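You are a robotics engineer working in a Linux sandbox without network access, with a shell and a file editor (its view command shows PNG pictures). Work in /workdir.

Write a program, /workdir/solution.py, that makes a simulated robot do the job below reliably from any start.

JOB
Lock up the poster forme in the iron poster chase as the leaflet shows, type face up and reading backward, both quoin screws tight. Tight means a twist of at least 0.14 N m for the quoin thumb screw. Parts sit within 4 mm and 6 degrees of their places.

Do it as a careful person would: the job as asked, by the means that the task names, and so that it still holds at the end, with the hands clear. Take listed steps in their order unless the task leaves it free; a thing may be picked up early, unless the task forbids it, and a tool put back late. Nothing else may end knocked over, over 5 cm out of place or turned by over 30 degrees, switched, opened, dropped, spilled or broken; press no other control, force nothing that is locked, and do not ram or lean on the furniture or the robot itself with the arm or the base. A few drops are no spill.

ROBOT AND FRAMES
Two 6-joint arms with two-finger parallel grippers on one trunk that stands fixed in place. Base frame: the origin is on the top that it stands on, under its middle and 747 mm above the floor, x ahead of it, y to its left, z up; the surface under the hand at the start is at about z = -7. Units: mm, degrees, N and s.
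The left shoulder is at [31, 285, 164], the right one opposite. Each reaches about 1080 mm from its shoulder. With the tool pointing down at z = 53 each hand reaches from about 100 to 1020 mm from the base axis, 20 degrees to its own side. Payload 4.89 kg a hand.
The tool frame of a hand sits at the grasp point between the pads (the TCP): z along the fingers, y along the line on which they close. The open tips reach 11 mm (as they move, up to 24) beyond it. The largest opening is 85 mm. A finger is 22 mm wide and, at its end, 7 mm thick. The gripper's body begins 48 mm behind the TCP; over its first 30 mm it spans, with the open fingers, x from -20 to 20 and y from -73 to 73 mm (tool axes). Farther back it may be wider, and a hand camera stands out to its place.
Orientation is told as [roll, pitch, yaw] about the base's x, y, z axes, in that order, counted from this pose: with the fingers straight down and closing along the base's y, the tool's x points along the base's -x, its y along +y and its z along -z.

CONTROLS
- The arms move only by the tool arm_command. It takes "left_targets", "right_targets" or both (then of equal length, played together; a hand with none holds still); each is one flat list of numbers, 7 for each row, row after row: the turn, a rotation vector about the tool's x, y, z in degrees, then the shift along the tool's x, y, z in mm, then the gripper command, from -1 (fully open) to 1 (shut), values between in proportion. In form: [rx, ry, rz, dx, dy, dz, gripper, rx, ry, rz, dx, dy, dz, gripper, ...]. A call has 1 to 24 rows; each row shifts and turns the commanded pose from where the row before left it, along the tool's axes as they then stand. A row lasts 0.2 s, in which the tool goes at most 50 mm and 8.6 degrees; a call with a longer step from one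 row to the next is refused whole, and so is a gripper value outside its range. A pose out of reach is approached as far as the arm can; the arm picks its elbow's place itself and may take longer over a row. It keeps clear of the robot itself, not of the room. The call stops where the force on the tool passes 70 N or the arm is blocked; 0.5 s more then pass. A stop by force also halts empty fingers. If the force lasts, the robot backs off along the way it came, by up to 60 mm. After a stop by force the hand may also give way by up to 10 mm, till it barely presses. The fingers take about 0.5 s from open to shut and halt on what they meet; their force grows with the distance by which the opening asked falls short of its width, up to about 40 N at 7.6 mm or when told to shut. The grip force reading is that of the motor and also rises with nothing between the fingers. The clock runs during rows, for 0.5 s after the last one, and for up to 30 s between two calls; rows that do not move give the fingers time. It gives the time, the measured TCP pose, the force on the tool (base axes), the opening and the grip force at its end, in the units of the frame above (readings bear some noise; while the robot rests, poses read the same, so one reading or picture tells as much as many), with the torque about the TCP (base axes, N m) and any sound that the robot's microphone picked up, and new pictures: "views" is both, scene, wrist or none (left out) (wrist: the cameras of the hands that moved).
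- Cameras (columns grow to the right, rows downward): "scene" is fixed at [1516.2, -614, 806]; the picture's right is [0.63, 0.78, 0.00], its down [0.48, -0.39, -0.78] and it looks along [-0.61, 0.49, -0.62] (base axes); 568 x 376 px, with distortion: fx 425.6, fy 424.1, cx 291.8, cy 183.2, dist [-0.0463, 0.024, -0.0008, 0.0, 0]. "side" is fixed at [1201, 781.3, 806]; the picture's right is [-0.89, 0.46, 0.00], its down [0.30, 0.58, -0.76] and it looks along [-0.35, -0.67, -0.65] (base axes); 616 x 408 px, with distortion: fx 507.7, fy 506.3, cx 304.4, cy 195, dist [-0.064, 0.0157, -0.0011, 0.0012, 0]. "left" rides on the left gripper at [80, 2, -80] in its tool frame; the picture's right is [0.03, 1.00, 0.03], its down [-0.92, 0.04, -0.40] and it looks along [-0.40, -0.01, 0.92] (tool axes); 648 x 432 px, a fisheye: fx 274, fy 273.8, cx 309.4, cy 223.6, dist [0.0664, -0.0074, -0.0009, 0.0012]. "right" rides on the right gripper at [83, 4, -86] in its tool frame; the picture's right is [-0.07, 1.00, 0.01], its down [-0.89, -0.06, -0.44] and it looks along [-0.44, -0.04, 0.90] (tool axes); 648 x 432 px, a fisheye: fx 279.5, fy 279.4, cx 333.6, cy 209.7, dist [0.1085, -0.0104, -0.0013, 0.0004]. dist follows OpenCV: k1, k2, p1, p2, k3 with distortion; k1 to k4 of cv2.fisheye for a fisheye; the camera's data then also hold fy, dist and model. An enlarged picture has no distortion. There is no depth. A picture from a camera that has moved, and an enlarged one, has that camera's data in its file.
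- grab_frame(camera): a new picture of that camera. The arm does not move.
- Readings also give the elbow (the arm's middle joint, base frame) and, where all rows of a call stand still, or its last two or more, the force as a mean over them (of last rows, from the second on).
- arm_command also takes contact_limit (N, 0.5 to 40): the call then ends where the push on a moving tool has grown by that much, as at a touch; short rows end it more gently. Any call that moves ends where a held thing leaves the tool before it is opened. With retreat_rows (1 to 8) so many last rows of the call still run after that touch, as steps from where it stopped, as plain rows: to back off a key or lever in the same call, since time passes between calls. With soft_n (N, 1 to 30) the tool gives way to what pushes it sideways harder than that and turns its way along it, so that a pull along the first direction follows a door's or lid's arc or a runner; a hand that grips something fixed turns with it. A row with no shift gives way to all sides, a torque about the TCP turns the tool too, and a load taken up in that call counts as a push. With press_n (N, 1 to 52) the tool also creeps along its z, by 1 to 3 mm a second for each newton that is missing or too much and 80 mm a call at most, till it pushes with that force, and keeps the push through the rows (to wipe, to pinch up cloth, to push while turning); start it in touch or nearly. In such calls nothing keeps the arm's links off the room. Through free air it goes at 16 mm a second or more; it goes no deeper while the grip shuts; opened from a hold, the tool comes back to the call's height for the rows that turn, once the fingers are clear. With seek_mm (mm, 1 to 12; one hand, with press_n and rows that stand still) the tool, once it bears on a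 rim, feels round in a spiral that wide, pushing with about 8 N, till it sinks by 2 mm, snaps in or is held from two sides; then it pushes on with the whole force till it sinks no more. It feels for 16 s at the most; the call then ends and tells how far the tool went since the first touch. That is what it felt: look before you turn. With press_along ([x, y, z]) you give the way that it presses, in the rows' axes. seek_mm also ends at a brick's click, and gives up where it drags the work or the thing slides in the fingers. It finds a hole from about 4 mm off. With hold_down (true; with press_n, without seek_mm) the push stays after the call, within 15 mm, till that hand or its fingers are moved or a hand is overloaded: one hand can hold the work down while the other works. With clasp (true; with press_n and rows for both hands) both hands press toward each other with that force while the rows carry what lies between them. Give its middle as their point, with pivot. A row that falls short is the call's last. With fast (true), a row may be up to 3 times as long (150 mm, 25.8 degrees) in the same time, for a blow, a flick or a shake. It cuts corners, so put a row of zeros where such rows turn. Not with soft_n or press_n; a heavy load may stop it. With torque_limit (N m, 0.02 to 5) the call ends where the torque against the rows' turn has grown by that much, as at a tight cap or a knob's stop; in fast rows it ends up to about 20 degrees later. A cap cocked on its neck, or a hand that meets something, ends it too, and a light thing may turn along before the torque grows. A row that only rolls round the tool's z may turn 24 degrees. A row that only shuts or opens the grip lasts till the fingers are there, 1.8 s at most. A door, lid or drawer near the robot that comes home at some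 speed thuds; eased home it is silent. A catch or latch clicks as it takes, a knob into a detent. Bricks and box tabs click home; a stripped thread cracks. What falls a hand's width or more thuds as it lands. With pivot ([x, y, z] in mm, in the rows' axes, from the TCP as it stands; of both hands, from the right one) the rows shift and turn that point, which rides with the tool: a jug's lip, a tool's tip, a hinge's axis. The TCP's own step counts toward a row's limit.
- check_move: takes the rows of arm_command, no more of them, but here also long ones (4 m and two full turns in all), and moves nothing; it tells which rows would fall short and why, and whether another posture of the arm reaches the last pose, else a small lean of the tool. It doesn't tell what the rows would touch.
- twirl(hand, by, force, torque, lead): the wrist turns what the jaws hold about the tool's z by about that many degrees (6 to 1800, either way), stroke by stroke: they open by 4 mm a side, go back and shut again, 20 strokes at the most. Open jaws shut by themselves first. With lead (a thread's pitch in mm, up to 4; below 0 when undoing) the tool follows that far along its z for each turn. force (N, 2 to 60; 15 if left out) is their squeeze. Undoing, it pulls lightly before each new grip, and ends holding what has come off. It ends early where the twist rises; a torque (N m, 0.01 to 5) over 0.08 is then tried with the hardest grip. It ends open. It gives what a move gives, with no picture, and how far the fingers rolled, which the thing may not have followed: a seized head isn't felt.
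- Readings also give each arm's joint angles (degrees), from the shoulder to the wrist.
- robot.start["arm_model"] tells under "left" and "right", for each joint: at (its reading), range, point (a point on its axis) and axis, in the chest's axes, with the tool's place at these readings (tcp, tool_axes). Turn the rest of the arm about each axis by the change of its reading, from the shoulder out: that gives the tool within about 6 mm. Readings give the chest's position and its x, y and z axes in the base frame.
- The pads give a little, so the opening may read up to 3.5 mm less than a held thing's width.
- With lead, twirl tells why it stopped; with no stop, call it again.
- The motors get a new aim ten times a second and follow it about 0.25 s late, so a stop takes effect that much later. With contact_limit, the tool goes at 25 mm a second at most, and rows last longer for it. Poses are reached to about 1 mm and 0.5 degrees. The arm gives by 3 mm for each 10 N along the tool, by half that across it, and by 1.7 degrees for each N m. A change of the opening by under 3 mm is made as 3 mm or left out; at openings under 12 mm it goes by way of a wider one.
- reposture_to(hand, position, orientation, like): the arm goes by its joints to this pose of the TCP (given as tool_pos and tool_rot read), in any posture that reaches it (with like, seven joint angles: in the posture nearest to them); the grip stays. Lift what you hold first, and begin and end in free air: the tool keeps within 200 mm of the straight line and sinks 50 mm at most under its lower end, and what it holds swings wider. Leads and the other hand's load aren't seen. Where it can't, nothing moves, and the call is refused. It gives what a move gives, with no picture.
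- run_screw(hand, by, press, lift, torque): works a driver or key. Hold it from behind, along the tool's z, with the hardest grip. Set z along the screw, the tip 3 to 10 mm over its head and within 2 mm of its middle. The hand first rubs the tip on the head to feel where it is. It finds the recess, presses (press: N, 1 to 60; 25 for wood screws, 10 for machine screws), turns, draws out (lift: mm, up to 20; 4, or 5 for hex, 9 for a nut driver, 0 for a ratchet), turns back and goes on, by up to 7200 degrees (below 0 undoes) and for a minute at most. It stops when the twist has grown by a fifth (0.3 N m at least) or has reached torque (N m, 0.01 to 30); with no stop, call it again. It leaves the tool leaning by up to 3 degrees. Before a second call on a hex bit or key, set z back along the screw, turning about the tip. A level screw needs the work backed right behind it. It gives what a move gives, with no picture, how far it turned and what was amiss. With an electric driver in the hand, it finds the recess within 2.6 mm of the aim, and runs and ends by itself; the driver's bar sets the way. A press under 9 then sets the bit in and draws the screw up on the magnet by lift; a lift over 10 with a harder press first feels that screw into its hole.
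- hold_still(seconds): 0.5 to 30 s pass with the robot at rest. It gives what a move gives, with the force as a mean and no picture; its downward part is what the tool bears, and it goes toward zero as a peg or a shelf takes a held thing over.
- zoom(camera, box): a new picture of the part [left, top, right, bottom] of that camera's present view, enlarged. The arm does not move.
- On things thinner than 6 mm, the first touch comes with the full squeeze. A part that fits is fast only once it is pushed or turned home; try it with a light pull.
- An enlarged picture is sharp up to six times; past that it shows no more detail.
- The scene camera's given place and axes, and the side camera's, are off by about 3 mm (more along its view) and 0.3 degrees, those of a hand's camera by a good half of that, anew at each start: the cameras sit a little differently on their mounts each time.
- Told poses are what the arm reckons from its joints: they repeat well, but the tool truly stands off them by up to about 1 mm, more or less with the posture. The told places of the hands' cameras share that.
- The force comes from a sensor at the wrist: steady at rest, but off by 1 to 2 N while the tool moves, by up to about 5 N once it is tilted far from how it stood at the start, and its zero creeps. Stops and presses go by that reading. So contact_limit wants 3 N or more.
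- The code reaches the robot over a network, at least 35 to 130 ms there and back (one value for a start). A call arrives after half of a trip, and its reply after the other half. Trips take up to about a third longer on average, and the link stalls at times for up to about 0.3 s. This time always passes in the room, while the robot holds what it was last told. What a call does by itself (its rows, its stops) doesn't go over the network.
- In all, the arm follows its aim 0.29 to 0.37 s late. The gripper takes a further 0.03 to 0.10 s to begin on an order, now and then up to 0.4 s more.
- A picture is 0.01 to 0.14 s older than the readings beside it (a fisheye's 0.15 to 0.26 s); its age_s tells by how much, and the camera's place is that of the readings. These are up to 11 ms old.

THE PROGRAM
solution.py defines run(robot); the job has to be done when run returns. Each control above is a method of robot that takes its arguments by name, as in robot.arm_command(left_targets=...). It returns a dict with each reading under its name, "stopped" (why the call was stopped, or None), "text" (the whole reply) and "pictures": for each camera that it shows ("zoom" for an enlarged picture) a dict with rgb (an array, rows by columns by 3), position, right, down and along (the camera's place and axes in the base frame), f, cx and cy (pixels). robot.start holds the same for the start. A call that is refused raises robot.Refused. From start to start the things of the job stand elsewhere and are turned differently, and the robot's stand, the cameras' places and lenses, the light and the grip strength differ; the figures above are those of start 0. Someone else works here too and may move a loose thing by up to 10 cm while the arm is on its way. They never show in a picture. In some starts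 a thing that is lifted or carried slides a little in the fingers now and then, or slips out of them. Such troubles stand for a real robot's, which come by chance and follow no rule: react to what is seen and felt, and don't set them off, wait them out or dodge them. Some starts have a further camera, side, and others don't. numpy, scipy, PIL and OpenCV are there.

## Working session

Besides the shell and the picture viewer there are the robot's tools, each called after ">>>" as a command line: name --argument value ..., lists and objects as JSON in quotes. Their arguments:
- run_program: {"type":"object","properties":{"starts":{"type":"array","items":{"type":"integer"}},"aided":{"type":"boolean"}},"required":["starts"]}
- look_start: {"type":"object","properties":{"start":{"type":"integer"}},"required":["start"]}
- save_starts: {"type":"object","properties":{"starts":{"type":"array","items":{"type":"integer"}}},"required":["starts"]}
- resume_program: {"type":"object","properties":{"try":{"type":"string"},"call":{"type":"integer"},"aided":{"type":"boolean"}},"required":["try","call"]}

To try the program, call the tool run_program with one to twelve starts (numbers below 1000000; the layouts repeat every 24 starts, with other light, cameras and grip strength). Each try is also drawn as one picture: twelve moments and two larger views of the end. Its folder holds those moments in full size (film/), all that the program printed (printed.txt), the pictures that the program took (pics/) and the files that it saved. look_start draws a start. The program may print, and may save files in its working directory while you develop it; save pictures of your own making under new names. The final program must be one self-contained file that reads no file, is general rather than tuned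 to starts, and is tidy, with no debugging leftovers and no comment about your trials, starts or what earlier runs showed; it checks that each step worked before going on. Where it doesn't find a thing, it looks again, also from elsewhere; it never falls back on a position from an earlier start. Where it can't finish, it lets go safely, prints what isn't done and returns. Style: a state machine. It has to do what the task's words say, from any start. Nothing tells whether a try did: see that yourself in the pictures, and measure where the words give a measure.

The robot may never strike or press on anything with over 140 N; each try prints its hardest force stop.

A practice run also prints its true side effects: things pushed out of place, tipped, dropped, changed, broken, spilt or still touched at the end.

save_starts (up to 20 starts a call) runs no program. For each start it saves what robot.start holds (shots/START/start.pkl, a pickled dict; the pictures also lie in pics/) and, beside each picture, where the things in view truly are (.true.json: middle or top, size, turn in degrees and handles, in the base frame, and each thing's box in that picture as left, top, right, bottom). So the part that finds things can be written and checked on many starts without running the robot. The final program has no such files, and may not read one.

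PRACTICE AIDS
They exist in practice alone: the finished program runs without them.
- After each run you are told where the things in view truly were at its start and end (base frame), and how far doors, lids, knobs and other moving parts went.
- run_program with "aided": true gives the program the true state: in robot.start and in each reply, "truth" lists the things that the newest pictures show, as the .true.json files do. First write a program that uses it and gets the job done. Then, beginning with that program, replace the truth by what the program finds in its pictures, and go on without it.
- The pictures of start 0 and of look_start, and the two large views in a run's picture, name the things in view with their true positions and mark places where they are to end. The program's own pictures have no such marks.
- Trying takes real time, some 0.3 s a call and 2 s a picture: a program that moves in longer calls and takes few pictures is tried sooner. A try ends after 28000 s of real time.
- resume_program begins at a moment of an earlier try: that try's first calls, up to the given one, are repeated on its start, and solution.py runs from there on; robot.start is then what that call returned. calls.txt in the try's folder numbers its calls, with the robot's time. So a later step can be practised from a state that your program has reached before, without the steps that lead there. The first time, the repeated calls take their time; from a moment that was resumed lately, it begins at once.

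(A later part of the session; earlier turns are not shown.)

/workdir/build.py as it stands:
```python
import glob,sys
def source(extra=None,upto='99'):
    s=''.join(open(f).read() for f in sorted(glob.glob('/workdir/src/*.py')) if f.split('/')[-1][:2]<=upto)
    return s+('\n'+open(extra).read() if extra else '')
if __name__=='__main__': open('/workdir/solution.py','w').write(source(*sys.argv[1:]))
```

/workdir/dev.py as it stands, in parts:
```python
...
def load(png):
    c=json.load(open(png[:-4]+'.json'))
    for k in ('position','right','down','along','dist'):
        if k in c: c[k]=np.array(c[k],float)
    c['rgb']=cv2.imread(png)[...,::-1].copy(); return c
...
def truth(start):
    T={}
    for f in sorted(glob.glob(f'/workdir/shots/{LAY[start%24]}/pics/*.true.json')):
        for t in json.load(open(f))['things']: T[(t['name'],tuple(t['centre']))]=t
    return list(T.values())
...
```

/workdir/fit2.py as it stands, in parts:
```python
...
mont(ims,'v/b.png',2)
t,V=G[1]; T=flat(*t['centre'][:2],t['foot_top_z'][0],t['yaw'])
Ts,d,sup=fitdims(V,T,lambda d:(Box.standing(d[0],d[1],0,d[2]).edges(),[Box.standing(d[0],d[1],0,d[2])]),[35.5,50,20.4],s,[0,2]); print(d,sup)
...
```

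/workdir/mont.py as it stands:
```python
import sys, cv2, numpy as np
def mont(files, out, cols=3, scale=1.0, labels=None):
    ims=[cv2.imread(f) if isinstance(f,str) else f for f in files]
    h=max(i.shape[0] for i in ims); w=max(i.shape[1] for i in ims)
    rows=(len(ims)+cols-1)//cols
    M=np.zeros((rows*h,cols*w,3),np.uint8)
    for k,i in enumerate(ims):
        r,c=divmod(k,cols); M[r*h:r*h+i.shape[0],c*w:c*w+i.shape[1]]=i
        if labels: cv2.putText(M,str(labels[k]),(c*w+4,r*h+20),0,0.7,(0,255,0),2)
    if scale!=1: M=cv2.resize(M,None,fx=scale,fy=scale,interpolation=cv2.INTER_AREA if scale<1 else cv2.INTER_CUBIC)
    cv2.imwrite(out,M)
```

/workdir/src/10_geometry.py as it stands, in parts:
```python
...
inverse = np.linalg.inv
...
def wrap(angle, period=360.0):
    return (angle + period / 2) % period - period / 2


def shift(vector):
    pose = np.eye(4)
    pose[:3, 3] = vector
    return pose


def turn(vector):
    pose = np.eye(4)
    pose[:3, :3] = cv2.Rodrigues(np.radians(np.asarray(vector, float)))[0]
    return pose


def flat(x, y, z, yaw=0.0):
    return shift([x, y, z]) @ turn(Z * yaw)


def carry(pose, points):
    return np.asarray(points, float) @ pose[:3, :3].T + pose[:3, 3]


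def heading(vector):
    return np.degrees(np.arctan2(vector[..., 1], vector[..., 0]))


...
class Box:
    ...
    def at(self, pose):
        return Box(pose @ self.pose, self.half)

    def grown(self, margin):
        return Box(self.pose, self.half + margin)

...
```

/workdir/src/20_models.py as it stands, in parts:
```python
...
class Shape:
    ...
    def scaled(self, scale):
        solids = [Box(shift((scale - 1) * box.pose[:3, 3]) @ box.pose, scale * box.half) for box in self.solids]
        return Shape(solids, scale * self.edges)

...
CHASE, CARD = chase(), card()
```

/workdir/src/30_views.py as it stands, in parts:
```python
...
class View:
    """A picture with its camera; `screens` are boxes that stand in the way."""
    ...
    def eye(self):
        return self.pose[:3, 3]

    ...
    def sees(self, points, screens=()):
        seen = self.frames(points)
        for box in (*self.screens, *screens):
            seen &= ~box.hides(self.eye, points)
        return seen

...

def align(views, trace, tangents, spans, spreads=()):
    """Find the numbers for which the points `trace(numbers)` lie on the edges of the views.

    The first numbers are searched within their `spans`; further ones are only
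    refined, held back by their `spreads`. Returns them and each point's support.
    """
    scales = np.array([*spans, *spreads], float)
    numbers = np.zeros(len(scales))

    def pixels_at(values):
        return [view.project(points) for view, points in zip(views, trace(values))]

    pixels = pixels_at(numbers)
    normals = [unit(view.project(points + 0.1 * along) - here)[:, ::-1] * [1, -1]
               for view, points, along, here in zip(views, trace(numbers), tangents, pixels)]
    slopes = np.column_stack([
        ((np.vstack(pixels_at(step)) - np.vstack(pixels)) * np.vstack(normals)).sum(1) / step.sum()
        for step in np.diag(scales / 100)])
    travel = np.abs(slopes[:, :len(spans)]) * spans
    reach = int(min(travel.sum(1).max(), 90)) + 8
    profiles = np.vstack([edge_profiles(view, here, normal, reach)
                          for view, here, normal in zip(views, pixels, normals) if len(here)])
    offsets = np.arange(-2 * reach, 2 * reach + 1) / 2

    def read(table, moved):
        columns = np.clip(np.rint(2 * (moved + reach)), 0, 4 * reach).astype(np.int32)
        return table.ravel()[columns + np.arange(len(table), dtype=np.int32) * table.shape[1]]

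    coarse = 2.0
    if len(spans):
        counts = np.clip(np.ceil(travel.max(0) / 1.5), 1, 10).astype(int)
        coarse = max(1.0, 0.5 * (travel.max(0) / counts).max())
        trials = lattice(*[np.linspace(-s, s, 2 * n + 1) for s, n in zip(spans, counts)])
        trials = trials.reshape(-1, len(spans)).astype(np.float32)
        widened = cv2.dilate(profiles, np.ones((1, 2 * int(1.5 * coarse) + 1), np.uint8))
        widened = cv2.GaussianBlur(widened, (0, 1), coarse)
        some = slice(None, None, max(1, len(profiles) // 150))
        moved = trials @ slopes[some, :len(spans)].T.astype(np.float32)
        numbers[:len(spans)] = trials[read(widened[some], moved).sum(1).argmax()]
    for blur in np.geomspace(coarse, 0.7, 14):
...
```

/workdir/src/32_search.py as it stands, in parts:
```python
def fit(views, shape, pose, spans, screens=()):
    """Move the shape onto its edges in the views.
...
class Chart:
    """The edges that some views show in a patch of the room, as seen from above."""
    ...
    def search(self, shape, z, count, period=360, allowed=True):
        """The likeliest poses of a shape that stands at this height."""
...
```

View /workdir/v/a.png

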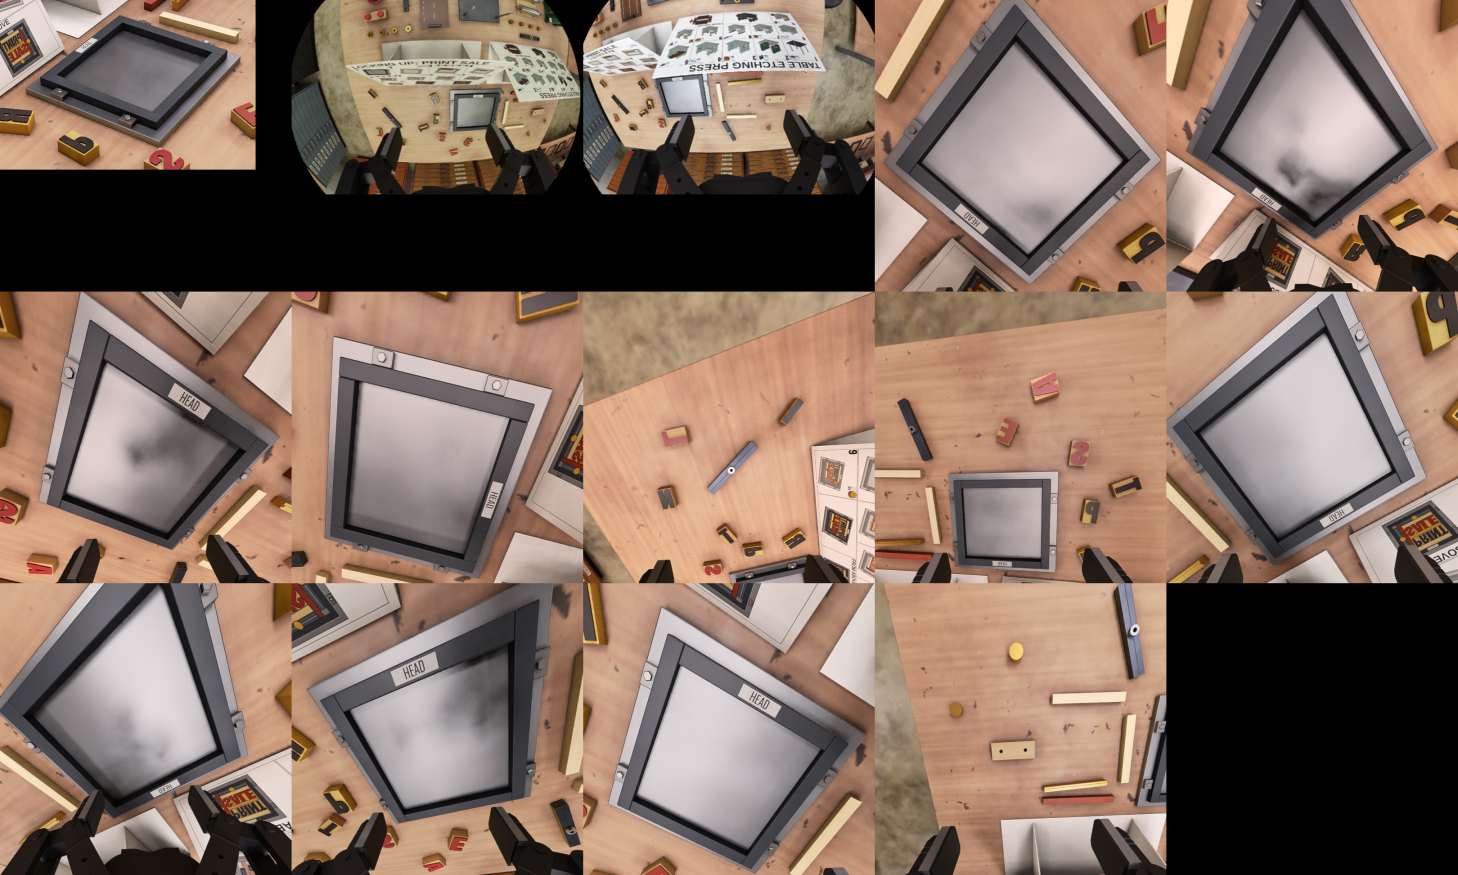

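>>> run_program --starts '[0,1,2,4,7,9,10,12,16,17,20,21]' --aided true

```text
start 0: the program ran to its end; ended at 64 s after 41 calls; force stops 0; side effects: none; picture: runs/015_start0/film.png
truly, at the start (base frame, mm): poster letter p middle [978.0, 9.0, 5.0], turned -169.0 degrees; poster letter r middle [1035.0, -88.0, 5.0], turned -88.0 degrees; poster letter i middle [1070.0, -278.0, 5.0], turned -137.0 degrees; poster letter n middle [797.0, -385.0, 5.0], turned 136.0 degrees; poster letter t middle [814.0, -306.0, 5.0], turned -156.0 degrees; poster letter s middle [717.0, -246.0, 5.0], turned -169.0 degrees; poster letter a middle [882.0, -384.0, 5.0], turned 33.0 degrees; poster letter l middle [749.0, -311.0, 5.0], turned -66.0 degrees; poster letter e middle [889.0, -196.0, 5.0], turned 155.0 degrees; beech furniture stick middle [864.0, 286.0, 2.0], turned 176.0 degrees; beech furniture stick middle [680.0, 167.0, 2.0], turned -79.0 degrees; brass rule middle [911.0, 153.0, 5.0], turned -2.0 degrees; red side stick middle [782.0, 174.0, 2.0], turned -79.0 degrees; steel quoin middle [731.0, 226.0, 6.0], turned -74.0 degrees; steel quoin middle [788.0, -524.0, 6.0], turned -110.0 degrees; quoin thumb screw middle [654.0, 497.0, 7.0], turned 153.0 degrees
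truly, at the end (base frame, mm): poster letter p middle [978.0, 9.0, 5.0], turned -169.0 degrees; poster letter r middle [1035.0, -88.0, 5.0], turned -88.0 degrees; poster letter i middle [1070.0, -278.0, 5.0], turned -137.0 degrees; poster letter n middle [797.0, -385.0, 5.0], turned 136.0 degrees; poster letter t middle [814.0, -306.0, 5.0], turned -156.0 degrees; poster letter s middle [717.0, -246.0, 5.0], turned -169.0 degrees; poster letter a middle [882.0, -384.0, 5.0], turned 33.0 degrees; poster letter l middle [749.0, -311.0, 5.0], turned -66.0 degrees; poster letter e middle [889.0, -196.0, 5.0], turned 155.0 degrees; beech furniture stick middle [864.0, 286.0, 2.0], turned 176.0 degrees; beech furniture stick middle [680.0, 167.0, 2.0], turned -79.0 degrees; brass rule middle [911.0, 153.0, 5.0], turned -2.0 degrees; red side stick middle [782.0, 174.0, 2.0], turned -79.0 degrees; steel quoin middle [731.0, 226.0, 6.0], turned -74.0 degrees; steel quoin middle [788.0, -524.0, 6.0], turned -110.0 degrees; quoin thumb screw middle [654.0, 497.0, 7.0], turned 153.0 degrees
{'fixed': 2, 'chase_far': 1, 'cards': 2, 'survey': 3, 'right': 4, 'left': 4} 63.8

start 1: the program ran to its end; ended at 64 s after 41 calls; force stops 0; side effects: none; picture: runs/015_start1/film.png
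truly, at the start (base frame, mm): poster letter p middle [766.0, -447.0, 5.0], turned -128.0 degrees; poster letter r middle [671.0, -424.0, 5.0], turned 149.0 degrees; poster letter i middle [584.0, -414.0, 5.0], turned 16.0 degrees; poster letter n middle [925.0, -373.0, 5.0], turned -164.0 degrees; poster letter t middle [871.0, -471.0, 5.0], turned -175.0 degrees; poster letter s middle [608.0, -338.0, 5.0], turned -81.0 degrees; poster letter a middle [767.0, -316.0, 5.0], turned 176.0 degrees; poster letter l middle [884.0, -215.0, 5.0], turned -127.0 degrees; poster letter e middle [837.0, -326.0, 5.0], turned -10.0 degrees; beech furniture stick middle [715.0, 73.0, 1.0], turned -94.0 degrees; beech furniture stick middle [765.0, 91.0, 1.0], turned -82.0 degrees; brass rule middle [711.0, -590.0, 5.0], turned -30.0 degrees; red side stick middle [662.0, 193.0, 1.0], turned 102.0 degrees; steel quoin middle [989.0, -84.0, 5.0], turned 120.0 degrees; steel quoin middle [654.0, 369.0, 5.0], turned 164.0 degrees; quoin thumb screw middle [868.0, -128.0, 7.0], turned -48.0 degrees
truly, at the end (base frame, mm): poster letter p middle [766.0, -447.0, 5.0], turned -128.0 degrees; poster letter r middle [671.0, -424.0, 5.0], turned 149.0 degrees; poster letter i middle [584.0, -414.0, 5.0], turned 16.0 degrees; poster letter n middle [925.0, -373.0, 5.0], turned -164.0 degrees; poster letter t middle [871.0, -471.0, 5.0], turned -175.0 degrees; poster letter s middle [608.0, -338.0, 5.0], turned -81.0 degrees; poster letter a middle [767.0, -316.0, 5.0], turned 176.0 degrees; poster letter l middle [884.0, -215.0, 5.0], turned -127.0 degrees; poster letter e middle [837.0, -326.0, 5.0], turned -10.0 degrees; beech furniture stick middle [715.0, 73.0, 1.0], turned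 -94.0 degrees; beech furniture stick middle [765.0, 91.0, 1.0], turned -82.0 degrees; brass rule middle [711.0, -590.0, 5.0], turned -30.0 degrees; red side stick middle [662.0, 193.0, 1.0], turned 102.0 degrees; steel quoin middle [989.0, -84.0, 5.0], turned 120.0 degrees; steel quoin middle [654.0, 369.0, 5.0], turned 164.0 degrees; quoin thumb screw middle [868.0, -128.0, 7.0], turned -48.0 degrees
{'fixed': 2, 'chase_far': 1, 'cards': 2, 'survey': 3, 'right': 4, 'left': 4} 63.8

start 2: the program ran to its end; ended at 63 s after 41 calls; force stops 0; side effects: none; picture: runs/015_start2/film.png
truly, at the start (base frame, mm): poster letter p middle [919.0, -460.0, 2.0], turned -78.0 degrees; poster letter r middle [779.0, -505.0, 2.0], turned -166.0 degrees; poster letter i middle [664.0, -564.0, 2.0], turned -118.0 degrees; poster letter n middle [704.0, -283.0, 2.0], turned -73.0 degrees; poster letter t middle [916.0, -389.0, 2.0], turned 76.0 degrees; poster letter s middle [996.0, -302.0, 2.0], turned -68.0 degrees; poster letter a middle [788.0, -289.0, 2.0], turned -99.0 degrees; poster letter l middle [661.0, -473.0, 2.0], turned -54.0 degrees; poster letter e middle [727.0, -402.0, 2.0], turned -48.0 degrees; beech furniture stick middle [812.0, 118.0, -1.0], turned -94.0 degrees; beech furniture stick middle [769.0, 105.0, -1.0], turned 84.0 degrees; brass rule middle [892.0, 117.0, 2.0], turned 89.0 degrees; red side stick middle [713.0, 147.0, -1.0], turned 77.0 degrees; steel quoin middle [990.0, -43.0, 3.0], turned 90.0 degrees; steel quoin middle [779.0, -617.0, 3.0], turned -159.0 degrees; quoin thumb screw middle [956.0, 384.0, 4.0], turned 51.0 degrees
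truly, at the end (base frame, mm): poster letter p middle [919.0, -460.0, 2.0], turned -78.0 degrees; poster letter r middle [779.0, -505.0, 2.0], turned -166.0 degrees; poster letter i middle [664.0, -564.0, 2.0], turned -118.0 degrees; poster letter n middle [704.0, -283.0, 2.0], turned -73.0 degrees; poster letter t middle [916.0, -389.0, 2.0], turned 76.0 degrees; poster letter s middle [996.0, -302.0, 2.0], turned -68.0 degrees; poster letter a middle [788.0, -289.0, 2.0], turned -99.0 degrees; poster letter l middle [661.0, -473.0, 2.0], turned -54.0 degrees; poster letter e middle [727.0, -402.0, 2.0], turned -48.0 degrees; beech furniture stick middle [812.0, 118.0, -1.0], turned -94.0 degrees; beech furniture stick middle [769.0, 105.0, -1.0], turned 84.0 degrees; brass rule middle [892.0, 117.0, 2.0], turned 89.0 degrees; red side stick middle [713.0, 147.0, -1.0], turned 77.0 degrees; steel quoin middle [990.0, -43.0, 3.0], turned 90.0 degrees; steel quoin middle [779.0, -617.0, 3.0], turned -159.0 degrees; quoin thumb screw middle [956.0, 384.0, 4.0], turned 51.0 degrees
{'fixed': 2, 'chase_far': 1, 'cards': 2, 'survey': 3, 'right': 4, 'left': 4} 63.0

start 4: the program ran to its end; ended at 61 s after 40 calls; force stops 0; side effects: none; picture: runs/015_start4/film.png
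truly, at the start (base frame, mm): poster letter p middle [647.0, -447.0, 2.0], turned -139.0 degrees; poster letter r middle [916.0, -357.0, 2.0], turned 9.0 degrees; poster letter i middle [997.0, -376.0, 2.0], turned 48.0 degrees; poster letter n middle [932.0, -49.0, 2.0], turned -152.0 degrees; poster letter t middle [799.0, -350.0, 2.0], turned -91.0 degrees; poster letter s middle [738.0, -449.0, 2.0], turned 9.0 degrees; poster letter a middle [940.0, -226.0, 2.0], turned 7.0 degrees; poster letter l middle [1054.0, -251.0, 2.0], turned -172.0 degrees; poster letter e middle [707.0, -357.0, 2.0], turned 131.0 degrees; beech furniture stick middle [865.0, 426.0, -1.0], turned -7.0 degrees; beech furniture stick middle [733.0, 161.0, -1.0], turned 86.0 degrees; brass rule middle [826.0, 146.0, 2.0], turned 83.0 degrees; red side stick middle [689.0, 176.0, -1.0], turned 82.0 degrees; steel quoin middle [958.0, 154.0, 3.0], turned 156.0 degrees; steel quoin middle [809.0, -573.0, 3.0], turned 128.0 degrees; quoin thumb screw middle [777.0, 178.0, 4.0], turned 68.0 degrees
truly, at the end (base frame, mm): poster letter p middle [647.0, -447.0, 2.0], turned -139.0 degrees; poster letter r middle [916.0, -357.0, 2.0], turned 9.0 degrees; poster letter i middle [997.0, -376.0, 2.0], turned 48.0 degrees; poster letter n middle [932.0, -49.0, 2.0], turned -152.0 degrees; poster letter t middle [799.0, -350.0, 2.0], turned -91.0 degrees; poster letter s middle [738.0, -449.0, 2.0], turned 9.0 degrees; poster letter a middle [940.0, -226.0, 2.0], turned 7.0 degrees; poster letter l middle [1054.0, -251.0, 2.0], turned -172.0 degrees; poster letter e middle [707.0, -357.0, 2.0], turned 131.0 degrees; beech furniture stick middle [865.0, 426.0, -1.0], turned -7.0 degrees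; beech furniture stick middle [733.0, 161.0, -1.0], turned 86.0 degrees; brass rule middle [826.0, 146.0, 2.0], turned 83.0 degrees; red side stick middle [689.0, 176.0, -1.0], turned 82.0 degrees; steel quoin middle [958.0, 154.0, 3.0], turned 156.0 degrees; steel quoin middle [809.0, -573.0, 3.0], turned 128.0 degrees; quoin thumb screw middle [777.0, 178.0, 4.0], turned 68.0 degrees
{'fixed': 2, 'chase_far': 1, 'cards': 2, 'survey': 3, 'right': 4, 'left': 4} 61.3

start 7: the program ran to its end; ended at 61 s after 40 calls; force stops 0; side effects: none; picture: runs/015_start7/film.png
truly, at the start (base frame, mm): poster letter p middle [968.0, -447.0, 3.0], turned 77.0 degrees; poster letter r middle [892.0, -274.0, 3.0], turned 71.0 degrees; poster letter i middle [940.0, -205.0, 3.0], turned 146.0 degrees; poster letter n middle [795.0, -358.0, 3.0], turned -83.0 degrees; poster letter t middle [756.0, -434.0, 3.0], turned -68.0 degrees; poster letter s middle [733.0, -304.0, 3.0], turned 141.0 degrees; poster letter a middle [853.0, -526.0, 3.0], turned 74.0 degrees; poster letter l middle [974.0, -358.0, 3.0], turned -88.0 degrees; poster letter e middle [901.0, -380.0, 3.0], turned -95.0 degrees; beech furniture stick middle [971.0, 286.0, -1.0], turned -156.0 degrees; beech furniture stick middle [722.0, -510.0, -1.0], turned -16.0 degrees; brass rule middle [849.0, 136.0, 3.0], turned -82.0 degrees; red side stick middle [864.0, 431.0, -1.0], turned 165.0 degrees; steel quoin middle [1052.0, -31.0, 3.0], turned 27.0 degrees; steel quoin middle [707.0, 149.0, 3.0], turned 92.0 degrees; quoin thumb screw middle [908.0, 224.0, 4.0], turned -166.0 degrees
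truly, at the end (base frame, mm): poster letter p middle [968.0, -447.0, 3.0], turned 77.0 degrees; poster letter r middle [892.0, -274.0, 3.0], turned 71.0 degrees; poster letter i middle [940.0, -205.0, 3.0], turned 146.0 degrees; poster letter n middle [795.0, -358.0, 3.0], turned -83.0 degrees; poster letter t middle [756.0, -434.0, 3.0], turned -68.0 degrees; poster letter s middle [733.0, -304.0, 3.0], turned 141.0 degrees; poster letter a middle [853.0, -526.0, 3.0], turned 74.0 degrees; poster letter l middle [974.0, -358.0, 3.0], turned -88.0 degrees; poster letter e middle [901.0, -380.0, 3.0], turned -95.0 degrees; beech furniture stick middle [971.0, 286.0, -1.0], turned -156.0 degrees; beech furniture stick middle [722.0, -510.0, -1.0], turned -16.0 degrees; brass rule middle [849.0, 136.0, 3.0], turned -82.0 degrees; red side stick middle [864.0, 431.0, -1.0], turned 165.0 degrees; steel quoin middle [1052.0, -31.0, 3.0], turned 27.0 degrees; steel quoin middle [707.0, 149.0, 3.0], turned 92.0 degrees; quoin thumb screw middle [908.0, 224.0, 4.0], turned -166.0 degrees
{'fixed': 2, 'chase_far': 1, 'cards': 2, 'survey': 3, 'right': 4, 'left': 4} 60.7

start 9: the program ran to its end; ended at 63 s after 41 calls; force stops 0; side effects: none; picture: runs/015_start9/film.png
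truly, at the start (base frame, mm): poster letter p middle [340.0, -228.0, 7.0], turned 91.0 degrees; poster letter r middle [204.0, -398.0, 7.0], turned 176.0 degrees; poster letter i middle [304.0, -334.0, 7.0], turned -1.0 degrees; poster letter n middle [509.0, -456.0, 7.0], turned -139.0 degrees; poster letter t middle [246.0, -296.0, 7.0], turned 11.0 degrees; poster letter s middle [227.0, -196.0, 7.0], turned -74.0 degrees; poster letter a middle [385.0, -305.0, 7.0], turned -173.0 degrees; poster letter l middle [388.0, -433.0, 7.0], turned 102.0 degrees; poster letter e middle [390.0, -159.0, 7.0], turned -58.0 degrees; beech furniture stick middle [971.0, -325.0, 3.0], turned -17.0 degrees; beech furniture stick middle [655.0, -469.0, 3.0], turned -71.0 degrees; brass rule middle [819.0, -319.0, 7.0], turned 19.0 degrees; red side stick middle [845.0, -126.0, 3.0], turned 4.0 degrees; steel quoin middle [881.0, -411.0, 7.0], turned 169.0 degrees; steel quoin middle [108.0, -284.0, 7.0], turned -35.0 degrees; quoin thumb screw middle [769.0, -172.0, 9.0], turned 133.0 degrees
truly, at the end (base frame, mm): poster letter p middle [340.0, -228.0, 7.0], turned 91.0 degrees; poster letter r middle [204.0, -398.0, 7.0], turned 176.0 degrees; poster letter i middle [304.0, -334.0, 7.0], turned -1.0 degrees; poster letter n middle [509.0, -456.0, 7.0], turned -139.0 degrees; poster letter t middle [246.0, -296.0, 7.0], turned 11.0 degrees; poster letter s middle [227.0, -196.0, 7.0], turned -74.0 degrees; poster letter a middle [385.0, -305.0, 7.0], turned -173.0 degrees; poster letter l middle [388.0, -433.0, 7.0], turned 102.0 degrees; poster letter e middle [390.0, -159.0, 7.0], turned -58.0 degrees; beech furniture stick middle [971.0, -325.0, 3.0], turned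 -17.0 degrees; beech furniture stick middle [655.0, -469.0, 3.0], turned -71.0 degrees; brass rule middle [819.0, -319.0, 7.0], turned 19.0 degrees; red side stick middle [845.0, -126.0, 3.0], turned 4.0 degrees; steel quoin middle [881.0, -411.0, 7.0], turned 169.0 degrees; steel quoin middle [108.0, -284.0, 7.0], turned -35.0 degrees; quoin thumb screw middle [769.0, -172.0, 9.0], turned 133.0 degrees
{'fixed': 2, 'chase_far': 1, 'cards': 2, 'survey': 3, 'right': 4, 'left': 4} 63.1

start 10: the program ran to its end; ended at 65 s after 40 calls; force stops 0; side effects: none; picture: runs/015_start10/film.png
truly, at the start (base frame, mm): poster letter p middle [740.0, -526.0, 10.0], turned -71.0 degrees; poster letter r middle [637.0, -303.0, 10.0], turned 91.0 degrees; poster letter i middle [667.0, -375.0, 10.0], turned 61.0 degrees; poster letter n middle [743.0, -316.0, 10.0], turned -91.0 degrees; poster letter t middle [805.0, -429.0, 10.0], turned -1.0 degrees; poster letter s middle [654.0, -198.0, 10.0], turned -92.0 degrees; poster letter a middle [729.0, -231.0, 10.0], turned -137.0 degrees; poster letter l middle [965.0, -207.0, 10.0], turned -2.0 degrees; poster letter e middle [639.0, -487.0, 10.0], turned -88.0 degrees; beech furniture stick middle [843.0, 476.0, 6.0], turned -32.0 degrees; beech furniture stick middle [759.0, 185.0, 6.0], turned 82.0 degrees; brass rule middle [988.0, 15.0, 10.0], turned 65.0 degrees; red side stick middle [688.0, 224.0, 6.0], turned 75.0 degrees; steel quoin middle [960.0, 206.0, 10.0], turned 24.0 degrees; steel quoin middle [889.0, -432.0, 10.0], turned 100.0 degrees; quoin thumb screw middle [926.0, 57.0, 11.0], turned -29.0 degrees
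truly, at the end (base frame, mm): poster letter p middle [740.0, -526.0, 10.0], turned -71.0 degrees; poster letter r middle [637.0, -303.0, 10.0], turned 91.0 degrees; poster letter i middle [667.0, -375.0, 10.0], turned 61.0 degrees; poster letter n middle [743.0, -316.0, 10.0], turned -91.0 degrees; poster letter t middle [805.0, -429.0, 10.0], turned -1.0 degrees; poster letter s middle [654.0, -198.0, 10.0], turned -92.0 degrees; poster letter a middle [729.0, -231.0, 10.0], turned -137.0 degrees; poster letter l middle [965.0, -207.0, 10.0], turned -2.0 degrees; poster letter e middle [639.0, -487.0, 10.0], turned -88.0 degrees; beech furniture stick middle [843.0, 476.0, 6.0], turned -32.0 degrees; beech furniture stick middle [759.0, 185.0, 6.0], turned 82.0 degrees; brass rule middle [988.0, 15.0, 10.0], turned 65.0 degrees; red side stick middle [688.0, 224.0, 6.0], turned 75.0 degrees; steel quoin middle [960.0, 206.0, 10.0], turned 24.0 degrees; steel quoin middle [889.0, -432.0, 10.0], turned 100.0 degrees; quoin thumb screw middle [926.0, 57.0, 11.0], turned -29.0 degrees
{'fixed': 2, 'chase_far': 1, 'cards': 2, 'survey': 3, 'right': 4, 'left': 4} 64.8

start 12: the program ran to its end; ended at 61 s after 41 calls; force stops 0; side effects: none; picture: runs/015_start12/film.png
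truly, at the start (base frame, mm): poster letter p middle [682.0, -136.0, 5.0], turned -136.0 degrees; poster letter r middle [966.0, -192.0, 5.0], turned 152.0 degrees; poster letter i middle [769.0, -133.0, 5.0], turned 114.0 degrees; poster letter n middle [861.0, -150.0, 5.0], turned -114.0 degrees; poster letter t middle [953.0, 109.0, 5.0], turned -97.0 degrees; poster letter s middle [757.0, -335.0, 5.0], turned 77.0 degrees; poster letter a middle [685.0, -328.0, 5.0], turned -164.0 degrees; poster letter l middle [780.0, -238.0, 5.0], turned 35.0 degrees; poster letter e middle [1046.0, -246.0, 5.0], turned 8.0 degrees; beech furniture stick middle [814.0, 558.0, 1.0], turned -10.0 degrees; beech furniture stick middle [771.0, 250.0, 1.0], turned 29.0 degrees; brass rule middle [952.0, 12.0, 5.0], turned 123.0 degrees; red side stick middle [727.0, -470.0, 1.0], turned 141.0 degrees; steel quoin middle [970.0, 270.0, 5.0], turned -107.0 degrees; steel quoin middle [690.0, 277.0, 5.0], turned 75.0 degrees; quoin thumb screw middle [692.0, 421.0, 6.0], turned 94.0 degrees
truly, at the end (base frame, mm): poster letter p middle [682.0, -136.0, 5.0], turned -136.0 degrees; poster letter r middle [966.0, -192.0, 5.0], turned 152.0 degrees; poster letter i middle [769.0, -133.0, 5.0], turned 114.0 degrees; poster letter n middle [861.0, -150.0, 5.0], turned -114.0 degrees; poster letter t middle [953.0, 109.0, 5.0], turned -97.0 degrees; poster letter s middle [757.0, -335.0, 5.0], turned 77.0 degrees; poster letter a middle [685.0, -328.0, 5.0], turned -164.0 degrees; poster letter l middle [780.0, -238.0, 5.0], turned 35.0 degrees; poster letter e middle [1046.0, -246.0, 5.0], turned 8.0 degrees; beech furniture stick middle [814.0, 558.0, 1.0], turned -10.0 degrees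; beech furniture stick middle [771.0, 250.0, 1.0], turned 29.0 degrees; brass rule middle [952.0, 12.0, 5.0], turned 123.0 degrees; red side stick middle [727.0, -470.0, 1.0], turned 141.0 degrees; steel quoin middle [970.0, 270.0, 5.0], turned -107.0 degrees; steel quoin middle [690.0, 277.0, 5.0], turned 75.0 degrees; quoin thumb screw middle [692.0, 421.0, 6.0], turned 94.0 degrees
{'fixed': 2, 'chase_far': 1, 'cards': 2, 'survey': 3, 'right': 4, 'left': 4} 61.3

start 16: the program ran to its end; ended at 68 s after 40 calls; force stops 0; side effects: none; picture: runs/015_start16/film.png
truly, at the start (base frame, mm): poster letter p middle [824.0, -278.0, 9.0], turned -179.0 degrees; poster letter r middle [665.0, -300.0, 9.0], turned -157.0 degrees; poster letter i middle [1027.0, -258.0, 9.0], turned -24.0 degrees; poster letter n middle [579.0, -43.0, 9.0], turned -110.0 degrees; poster letter t middle [835.0, -383.0, 9.0], turned 115.0 degrees; poster letter s middle [792.0, -210.0, 9.0], turned 20.0 degrees; poster letter a middle [906.0, -450.0, 9.0], turned -7.0 degrees; poster letter l middle [922.0, -210.0, 9.0], turned 169.0 degrees; poster letter e middle [672.0, -379.0, 9.0], turned 4.0 degrees; beech furniture stick middle [951.0, 116.0, 5.0], turned 51.0 degrees; beech furniture stick middle [778.0, 198.0, 5.0], turned 54.0 degrees; brass rule middle [702.0, 464.0, 9.0], turned -121.0 degrees; red side stick middle [680.0, 201.0, 5.0], turned 95.0 degrees; steel quoin middle [997.0, 372.0, 9.0], turned -35.0 degrees; steel quoin middle [742.0, -524.0, 9.0], turned 4.0 degrees; quoin thumb screw middle [876.0, 278.0, 11.0], turned -5.0 degrees
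truly, at the end (base frame, mm): poster letter p middle [824.0, -278.0, 9.0], turned -179.0 degrees; poster letter r middle [665.0, -300.0, 9.0], turned -157.0 degrees; poster letter i middle [1027.0, -258.0, 9.0], turned -24.0 degrees; poster letter n middle [579.0, -43.0, 9.0], turned -110.0 degrees; poster letter t middle [835.0, -383.0, 9.0], turned 115.0 degrees; poster letter s middle [792.0, -210.0, 9.0], turned 20.0 degrees; poster letter a middle [906.0, -450.0, 9.0], turned -7.0 degrees; poster letter l middle [922.0, -210.0, 9.0], turned 169.0 degrees; poster letter e middle [672.0, -379.0, 9.0], turned 4.0 degrees; beech furniture stick middle [951.0, 116.0, 5.0], turned 51.0 degrees; beech furniture stick middle [778.0, 198.0, 5.0], turned 54.0 degrees; brass rule middle [702.0, 464.0, 9.0], turned -121.0 degrees; red side stick middle [680.0, 201.0, 5.0], turned 95.0 degrees; steel quoin middle [997.0, 372.0, 9.0], turned -35.0 degrees; steel quoin middle [742.0, -524.0, 9.0], turned 4.0 degrees; quoin thumb screw middle [876.0, 278.0, 11.0], turned -5.0 degrees
{'fixed': 2, 'chase_far': 1, 'cards': 2, 'survey': 3, 'right': 4, 'left': 4} 67.4

start 17: the program ran to its end; ended at 63 s after 40 calls; force stops 0; side effects: none; picture: runs/015_start17/film.png
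truly, at the start (base frame, mm): poster letter p middle [933.0, -464.0, 2.0], turned -50.0 degrees; poster letter r middle [975.0, -355.0, 2.0], turned -25.0 degrees; poster letter i middle [982.0, -160.0, 2.0], turned -161.0 degrees; poster letter n middle [857.0, -360.0, 2.0], turned 134.0 degrees; poster letter t middle [782.0, -603.0, 2.0], turned -127.0 degrees; poster letter s middle [674.0, -423.0, 2.0], turned -136.0 degrees; poster letter a middle [740.0, -314.0, 2.0], turned 16.0 degrees; poster letter l middle [664.0, -331.0, 2.0], turned -24.0 degrees; poster letter e middle [785.0, -458.0, 2.0], turned -63.0 degrees; beech furniture stick middle [938.0, 179.0, -1.0], turned 72.0 degrees; beech furniture stick middle [1021.0, 1.0, -1.0], turned -124.0 degrees; brass rule middle [709.0, 126.0, 2.0], turned 107.0 degrees; red side stick middle [649.0, 134.0, -1.0], turned 89.0 degrees; steel quoin middle [827.0, 111.0, 3.0], turned 84.0 degrees; steel quoin middle [743.0, -517.0, 3.0], turned 179.0 degrees; quoin thumb screw middle [961.0, 376.0, 4.0], turned 42.0 degrees
truly, at the end (base frame, mm): poster letter p middle [933.0, -464.0, 2.0], turned -50.0 degrees; poster letter r middle [975.0, -355.0, 2.0], turned -25.0 degrees; poster letter i middle [982.0, -160.0, 2.0], turned -161.0 degrees; poster letter n middle [857.0, -360.0, 2.0], turned 134.0 degrees; poster letter t middle [782.0, -603.0, 2.0], turned -127.0 degrees; poster letter s middle [674.0, -423.0, 2.0], turned -136.0 degrees; poster letter a middle [740.0, -314.0, 2.0], turned 16.0 degrees; poster letter l middle [664.0, -331.0, 2.0], turned -24.0 degrees; poster letter e middle [785.0, -458.0, 2.0], turned -63.0 degrees; beech furniture stick middle [938.0, 179.0, -1.0], turned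 72.0 degrees; beech furniture stick middle [1021.0, 1.0, -1.0], turned -124.0 degrees; brass rule middle [709.0, 126.0, 2.0], turned 107.0 degrees; red side stick middle [649.0, 134.0, -1.0], turned 89.0 degrees; steel quoin middle [827.0, 111.0, 3.0], turned 84.0 degrees; steel quoin middle [743.0, -517.0, 3.0], turned 179.0 degrees; quoin thumb screw middle [961.0, 376.0, 4.0], turned 42.0 degrees
{'fixed': 2, 'chase_far': 1, 'cards': 2, 'survey': 3, 'right': 4, 'left': 4} 62.9

start 20: the program ran to its end; ended at 66 s after 41 calls; force stops 0; side effects: none; picture: runs/015_start20/film.png
truly, at the start (base frame, mm): poster letter p middle [877.0, -322.0, 11.0], turned 139.0 degrees; poster letter r middle [1031.0, -125.0, 11.0], turned -119.0 degrees; poster letter i middle [663.0, -343.0, 11.0], turned 45.0 degrees; poster letter n middle [861.0, -214.0, 11.0], turned 106.0 degrees; poster letter t middle [766.0, -175.0, 11.0], turned -3.0 degrees; poster letter s middle [681.0, -229.0, 11.0], turned -125.0 degrees; poster letter a middle [994.0, -47.0, 11.0], turned 98.0 degrees; poster letter l middle [801.0, -340.0, 11.0], turned -162.0 degrees; poster letter e middle [798.0, -269.0, 11.0], turned -95.0 degrees; beech furniture stick middle [840.0, 215.0, 7.0], turned 84.0 degrees; beech furniture stick middle [1015.0, 272.0, 7.0], turned -148.0 degrees; brass rule middle [959.0, 137.0, 11.0], turned -62.0 degrees; red side stick middle [785.0, 234.0, 7.0], turned 78.0 degrees; steel quoin middle [889.0, 533.0, 11.0], turned 10.0 degrees; steel quoin middle [862.0, -452.0, 11.0], turned 7.0 degrees; quoin thumb screw middle [942.0, 370.0, 13.0], turned -128.0 degrees
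truly, at the end (base frame, mm): poster letter p middle [877.0, -322.0, 11.0], turned 139.0 degrees; poster letter r middle [1031.0, -125.0, 11.0], turned -119.0 degrees; poster letter i middle [663.0, -343.0, 11.0], turned 45.0 degrees; poster letter n middle [861.0, -214.0, 11.0], turned 106.0 degrees; poster letter t middle [766.0, -175.0, 11.0], turned -3.0 degrees; poster letter s middle [681.0, -229.0, 11.0], turned -125.0 degrees; poster letter a middle [994.0, -47.0, 11.0], turned 98.0 degrees; poster letter l middle [801.0, -340.0, 11.0], turned -162.0 degrees; poster letter e middle [798.0, -269.0, 11.0], turned -95.0 degrees; beech furniture stick middle [840.0, 215.0, 7.0], turned 84.0 degrees; beech furniture stick middle [1015.0, 272.0, 7.0], turned -148.0 degrees; brass rule middle [959.0, 137.0, 11.0], turned -62.0 degrees; red side stick middle [785.0, 234.0, 7.0], turned 78.0 degrees; steel quoin middle [889.0, 533.0, 11.0], turned 10.0 degrees; steel quoin middle [862.0, -452.0, 11.0], turned 7.0 degrees; quoin thumb screw middle [942.0, 370.0, 13.0], turned -128.0 degrees
{'fixed': 2, 'chase_far': 1, 'cards': 2, 'survey': 3, 'right': 4, 'left': 4} 65.8

start 21: the program ran to its end; ended at 64 s after 41 calls; force stops 0; side effects: none; picture: runs/015_start21/film.png
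truly, at the start (base frame, mm): poster letter p middle [1072.0, -89.0, 6.0], turned -85.0 degrees; poster letter r middle [755.0, -176.0, 6.0], turned 26.0 degrees; poster letter i middle [999.0, -101.0, 6.0], turned 68.0 degrees; poster letter n middle [739.0, -435.0, 6.0], turned 49.0 degrees; poster letter t middle [911.0, -373.0, 6.0], turned -62.0 degrees; poster letter s middle [950.0, -33.0, 6.0], turned 70.0 degrees; poster letter a middle [786.0, -84.0, 6.0], turned -99.0 degrees; poster letter l middle [906.0, -111.0, 6.0], turned 139.0 degrees; poster letter e middle [729.0, -270.0, 6.0], turned 74.0 degrees; beech furniture stick middle [759.0, 356.0, 2.0], turned -89.0 degrees; beech furniture stick middle [974.0, 78.0, 2.0], turned -85.0 degrees; brass rule middle [802.0, 285.0, 6.0], turned 87.0 degrees; red side stick middle [697.0, 464.0, 2.0], turned 98.0 degrees; steel quoin middle [877.0, 294.0, 6.0], turned -93.0 degrees; steel quoin middle [841.0, -283.0, 6.0], turned -34.0 degrees; quoin thumb screw middle [847.0, 393.0, 7.0], turned -158.0 degrees
truly, at the end (base frame, mm): poster letter p middle [1072.0, -89.0, 6.0], turned -85.0 degrees; poster letter r middle [755.0, -176.0, 6.0], turned 26.0 degrees; poster letter i middle [999.0, -101.0, 6.0], turned 68.0 degrees; poster letter n middle [739.0, -435.0, 6.0], turned 49.0 degrees; poster letter t middle [911.0, -373.0, 6.0], turned -62.0 degrees; poster letter s middle [950.0, -33.0, 6.0], turned 70.0 degrees; poster letter a middle [786.0, -84.0, 6.0], turned -99.0 degrees; poster letter l middle [906.0, -111.0, 6.0], turned 139.0 degrees; poster letter e middle [729.0, -270.0, 6.0], turned 74.0 degrees; beech furniture stick middle [759.0, 356.0, 2.0], turned -89.0 degrees; beech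 furniture stick middle [974.0, 78.0, 2.0], turned -85.0 degrees; brass rule middle [802.0, 285.0, 6.0], turned 87.0 degrees; red side stick middle [697.0, 464.0, 2.0], turned 98.0 degrees; steel quoin middle [877.0, 294.0, 6.0], turned -93.0 degrees; steel quoin middle [841.0, -283.0, 6.0], turned -34.0 degrees; quoin thumb screw middle [847.0, 393.0, 7.0], turned -158.0 degrees
{'fixed': 2, 'chase_far': 1, 'cards': 2, 'survey': 3, 'right': 4, 'left': 4} 63.5
```

```bash
cd /workdir; tail -qn1 runs/015*/printed.txt
```

```text
{'fixed': 2, 'chase_far': 1, 'cards': 2, 'survey': 3, 'right': 4, 'left': 4} 63.8
{'fixed': 2, 'chase_far': 1, 'cards': 2, 'survey': 3, 'right': 4, 'left': 4} 63.8
{'fixed': 2, 'chase_far': 1, 'cards': 2, 'survey': 3, 'right': 4, 'left': 4} 64.8
{'fixed': 2, 'chase_far': 1, 'cards': 2, 'survey': 3, 'right': 4, 'left': 4} 61.3
{'fixed': 2, 'chase_far': 1, 'cards': 2, 'survey': 3, 'right': 4, 'left': 4} 67.4
{'fixed': 2, 'chase_far': 1, 'cards': 2, 'survey': 3, 'right': 4, 'left': 4} 62.9
{'fixed': 2, 'chase_far': 1, 'cards': 2, 'survey': 3, 'right': 4, 'left': 4} 63.0
{'fixed': 2, 'chase_far': 1, 'cards': 2, 'survey': 3, 'right': 4, 'left': 4} 65.8
{'fixed': 2, 'chase_far': 1, 'cards': 2, 'survey': 3, 'right': 4, 'left': 4} 63.5
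{'fixed': 2, 'chase_far': 1, 'cards': 2, 'survey': 3, 'right': 4, 'left': 4} 61.3
{'fixed': 2, 'chase_far': 1, 'cards': 2, 'survey': 3, 'right': 4, 'left': 4} 60.7
{'fixed': 2, 'chase_far': 1, 'cards': 2, 'survey': 3, 'right': 4, 'left': 4} 63.1
```

```bash
cd /workdir && python - <<'EOF'
p='/workdir/src/30_views.py'; s=open(p).read()
s=s.replace("def align(views, trace, tangents, spans, spreads=()):","def align(views, trace, tangents, spans, spreads=(), coarse=1.0):")
s=s.replace("""    refined, held back by their `spreads`. Returns them and each point's support.
""","""    refined, from `coarse` pixels off, and held back by their `spreads`.
    Returns the numbers and each point's support.
""")
s=s.replace("90)) + 8","90) + 6 + 2 * coarse)")
s=s.replace("    coarse = 2.0\n","").replace("coarse = max(1.0, 0.5","coarse = max(coarse, 0.5")
open(p,'w').write(s)
EOF
cat > off.py <<'EOF'
from dev import *
import build,time,sys,os; exec(build.source())
SC=dict(zip(range(24),[1.035,1.046,1.026,0.985,1.053,0.961,0.968,0.946,0.961,0.922,1.063,0.972,1.026,0.998,0.993,0.979,0.956,1.058,0.937,0.979,0.972,0.922,0.946,1.015]))
def unpack(d):
    v=View({**d['picture'],'rgb':cv2.imdecode(d['picture']['rgb'],1)},[Box(*b) for b in d['screens']]); v.tool=d['tool']
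    if 'pose' in d: v.pose=d['pose']
    return v
GS=[0,1,2,4,5,7,9,10,12,16,17,20,21]
def gathered(s): return {k:[unpack(d) for d in L] for k,L in pickle.load(open(glob.glob(f'/workdir/runs/01[45]_start{s}/views.pkl')[0],'rb')).items()}
def f(x,n=2): return ' '.join(f'{v:.{n}f}' for v in np.ravel(x))
EOF
cat > t.py <<'EOF'
from off import *
def rect(a,b,z,n=60):
    u=(np.arange(n//4)+.5)/(n//4)*2-1; o=np.ones_like(u)
    return np.vstack([np.c_[u*a/2,-o*b/2,o*z],np.c_[u*a/2,o*b/2,o*z],np.c_[-o*a/2,u*b/2,o*z],np.c_[o*a/2,u*b/2,o*z]])
def pts(d): return np.vstack([rect(d[0],d[1],0),rect(d[2],d[3],d[4]),rect(d[5],d[6],d[7]),rect(d[8],d[9],d[4])])
TN=np.tile(np.repeat([X,Y],30,0),(4,1)); D=[]; CH={}
for s in GS:
    G=gathered(s); V=G['right']+G['left']; c=np.mean([v.eye for v in V],0)
    ch=Chart(V[:1],c-250,c+250,3)
    R=[(fit(V[:1],CHASE.scaled(k),p,dict(x=5,y=5,rz=2,scale=.02)),k) for k in np.arange(.88,1.13,.03) for p in ch.search(CHASE.scaled(k),7,1,180)]
    (T,k,sup),k0=max(R,key=lambda r:r[0][2]); k*=k0
    if abs(wrap(heading(T[:,0])-(5 if s==9 else 90)))>90: T=T@turn(Z*180)
    T,k1,sup=fit(V,CHASE.scaled(k),T,dict(x=4,y=4,z=10,scale=.04)); k*=k1
    d=np.array([181,170.3,217,206.3,16,237,226.3,0,182,171.3]); C=[np.eye(4)]*2
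    for co in (5,3,1.5,1):
        M=[v.sees(carry(T,k*pts(d)),[b.at(T).grown(-1) for b in CHASE.scaled(k).solids]) for v in V]
        def un(q): return T@flat(*q[:4]),k*(1+q[4]),[shift(q[5+6*i:8+6*i])@shift([80,0,-83])@turn(q[8+6*i:11+6*i])@shift([-80,0,83])@C[i] for i in (0,1)],d+q[17:]
        def trace(q):
            t,kk,cc,dd=un(q); return [carry(v.tool@inverse(cc[i//4])@inverse(v.tool)@t,kk*pts(dd)[m]) for i,(v,m) in enumerate(zip(V,M))]
        e=.01 if co==5 else 1
        q,sup=align(V,trace,[TN[m]@T[:3,:3].T for m in M],[],[5,5,5,1,.05]+[.5,.5,.5,.1,.1,.1]*2+[e,e,1e-3,e,e,e,e,e,e,e],co)
        T,k,C,d=un(q)
    tz=np.mean([t['foot_top_z'][0] for t in truth(s)]); D.append(d*k/SC[s]); CH[s]=(T,k,C)
    print(s,f(T[:3,3],1),f(heading(T[:,0]),1),'k/s',f(k/SC[s],3),'h',f((T[2,3]-tz)/SC[s],1),f(sup.mean()),'|',f(d,1),'|',*[f(carry(c,[80,0,-83])-[80,0,-83],1) for c in C])
print(f(np.mean(D,0)),f(np.std(D,0))); pickle.dump(CH,open('ch.pkl','wb'))
EOF
python t.py
```

```text
0 784.9 -44.0 -9.4 96.2 k/s 1.085 h -2.3 0.42 | 181.2 169.7 217.0 209.9 14.1 237.2 222.5 -0.1 181.5 171.1 | 0.7 -3.8 0.5 -4.8 -1.3 0.8
1 688.0 -163.9 3.6 85.8 k/s 0.872 h 10.1 0.51 | 178.6 170.3 217.0 206.5 19.6 236.8 222.5 2.9 176.9 167.1 | -1.1 0.8 1.5 0.5 2.3 -2.4
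2 786.7 -121.9 4.8 83.2 k/s 1.025 h 14.4 0.57 | 182.3 170.4 217.0 205.2 14.1 236.5 223.6 -1.2 183.1 171.4 | -2.6 0.2 0.2 0.5 0.4 -0.3
4 756.6 -93.3 7.1 85.7 k/s 0.983 h 16.2 0.76 | 181.4 170.8 217.0 206.5 14.7 235.9 219.8 0.2 182.0 171.3 | 0.1 -0.5 -5.0 -2.5 0.3 -3.1
5 770.8 28.0 -1.6 179.6 k/s 1.144 h 0.4 0.43 | 178.2 171.0 217.0 210.5 15.9 237.9 226.8 -2.7 182.6 169.3 | 3.0 -0.4 -2.7 0.8 -0.5 -1.0
7 789.0 -85.3 11.2 85.7 k/s 1.017 h 20.3 0.46 | 178.8 168.6 217.0 208.0 11.5 239.4 226.9 -4.8 182.5 170.4 | -1.0 0.1 -2.9 0.5 -1.5 3.5
9 566.8 -239.0 -0.1 3.8 k/s 1.046 h 4.3 0.49 | 183.6 170.0 217.0 211.1 15.6 238.9 229.4 2.7 182.4 169.5 | -1.5 0.6 2.3 1.9 -0.9 -1.9
10 754.5 -28.2 10.2 173.2 k/s 0.955 h 12.4 0.46 | 179.8 168.9 217.0 206.3 13.8 237.5 222.4 0.3 181.1 169.5 | -3.5 0.6 -0.2 0.4 1.0 -0.6
12 770.0 10.5 6.6 178.1 k/s 0.941 h 13.3 0.66 | 180.2 172.5 217.0 209.6 16.1 226.9 221.8 3.3 180.1 172.7 | -1.7 0.0 0.2 -0.1 -1.1 -3.3
16 763.9 -29.2 10.6 179.2 k/s 0.942 h 13.2 0.74 | 179.6 172.3 217.0 209.6 15.3 248.4 226.8 -1.1 180.2 172.7 | -0.9 -1.1 2.0 -0.9 0.1 -2.0
17 744.7 -117.1 2.9 89.7 k/s 0.992 h 12.2 0.90 | 181.2 170.5 217.0 206.4 14.5 232.7 226.8 -1.9 182.0 171.5 | -0.3 0.2 -0.2 2.0 0.7 -0.5
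20 769.9 3.6 4.6 174.8 k/s 1.094 h 4.7 0.57 | 185.4 174.8 217.0 212.0 18.9 243.7 226.6 4.7 185.2 164.0 | -1.2 -0.1 0.9 2.4 -0.4 -1.9
21 785.0 73.3 9.7 91.9 k/s 0.991 h 15.9 0.81 | 181.3 170.7 217.0 206.4 14.1 233.2 222.6 -1.2 181.8 171.3 | -3.1 -2.4 2.7 1.5 0.3 -4.3
182.13 171.94 218.44 209.77 15.31 238.95 226.07 0.04 182.94 171.22 13.55 12.42 15.35 16.08 2.21 18.43 17.23 2.66 14.29 11.57
```

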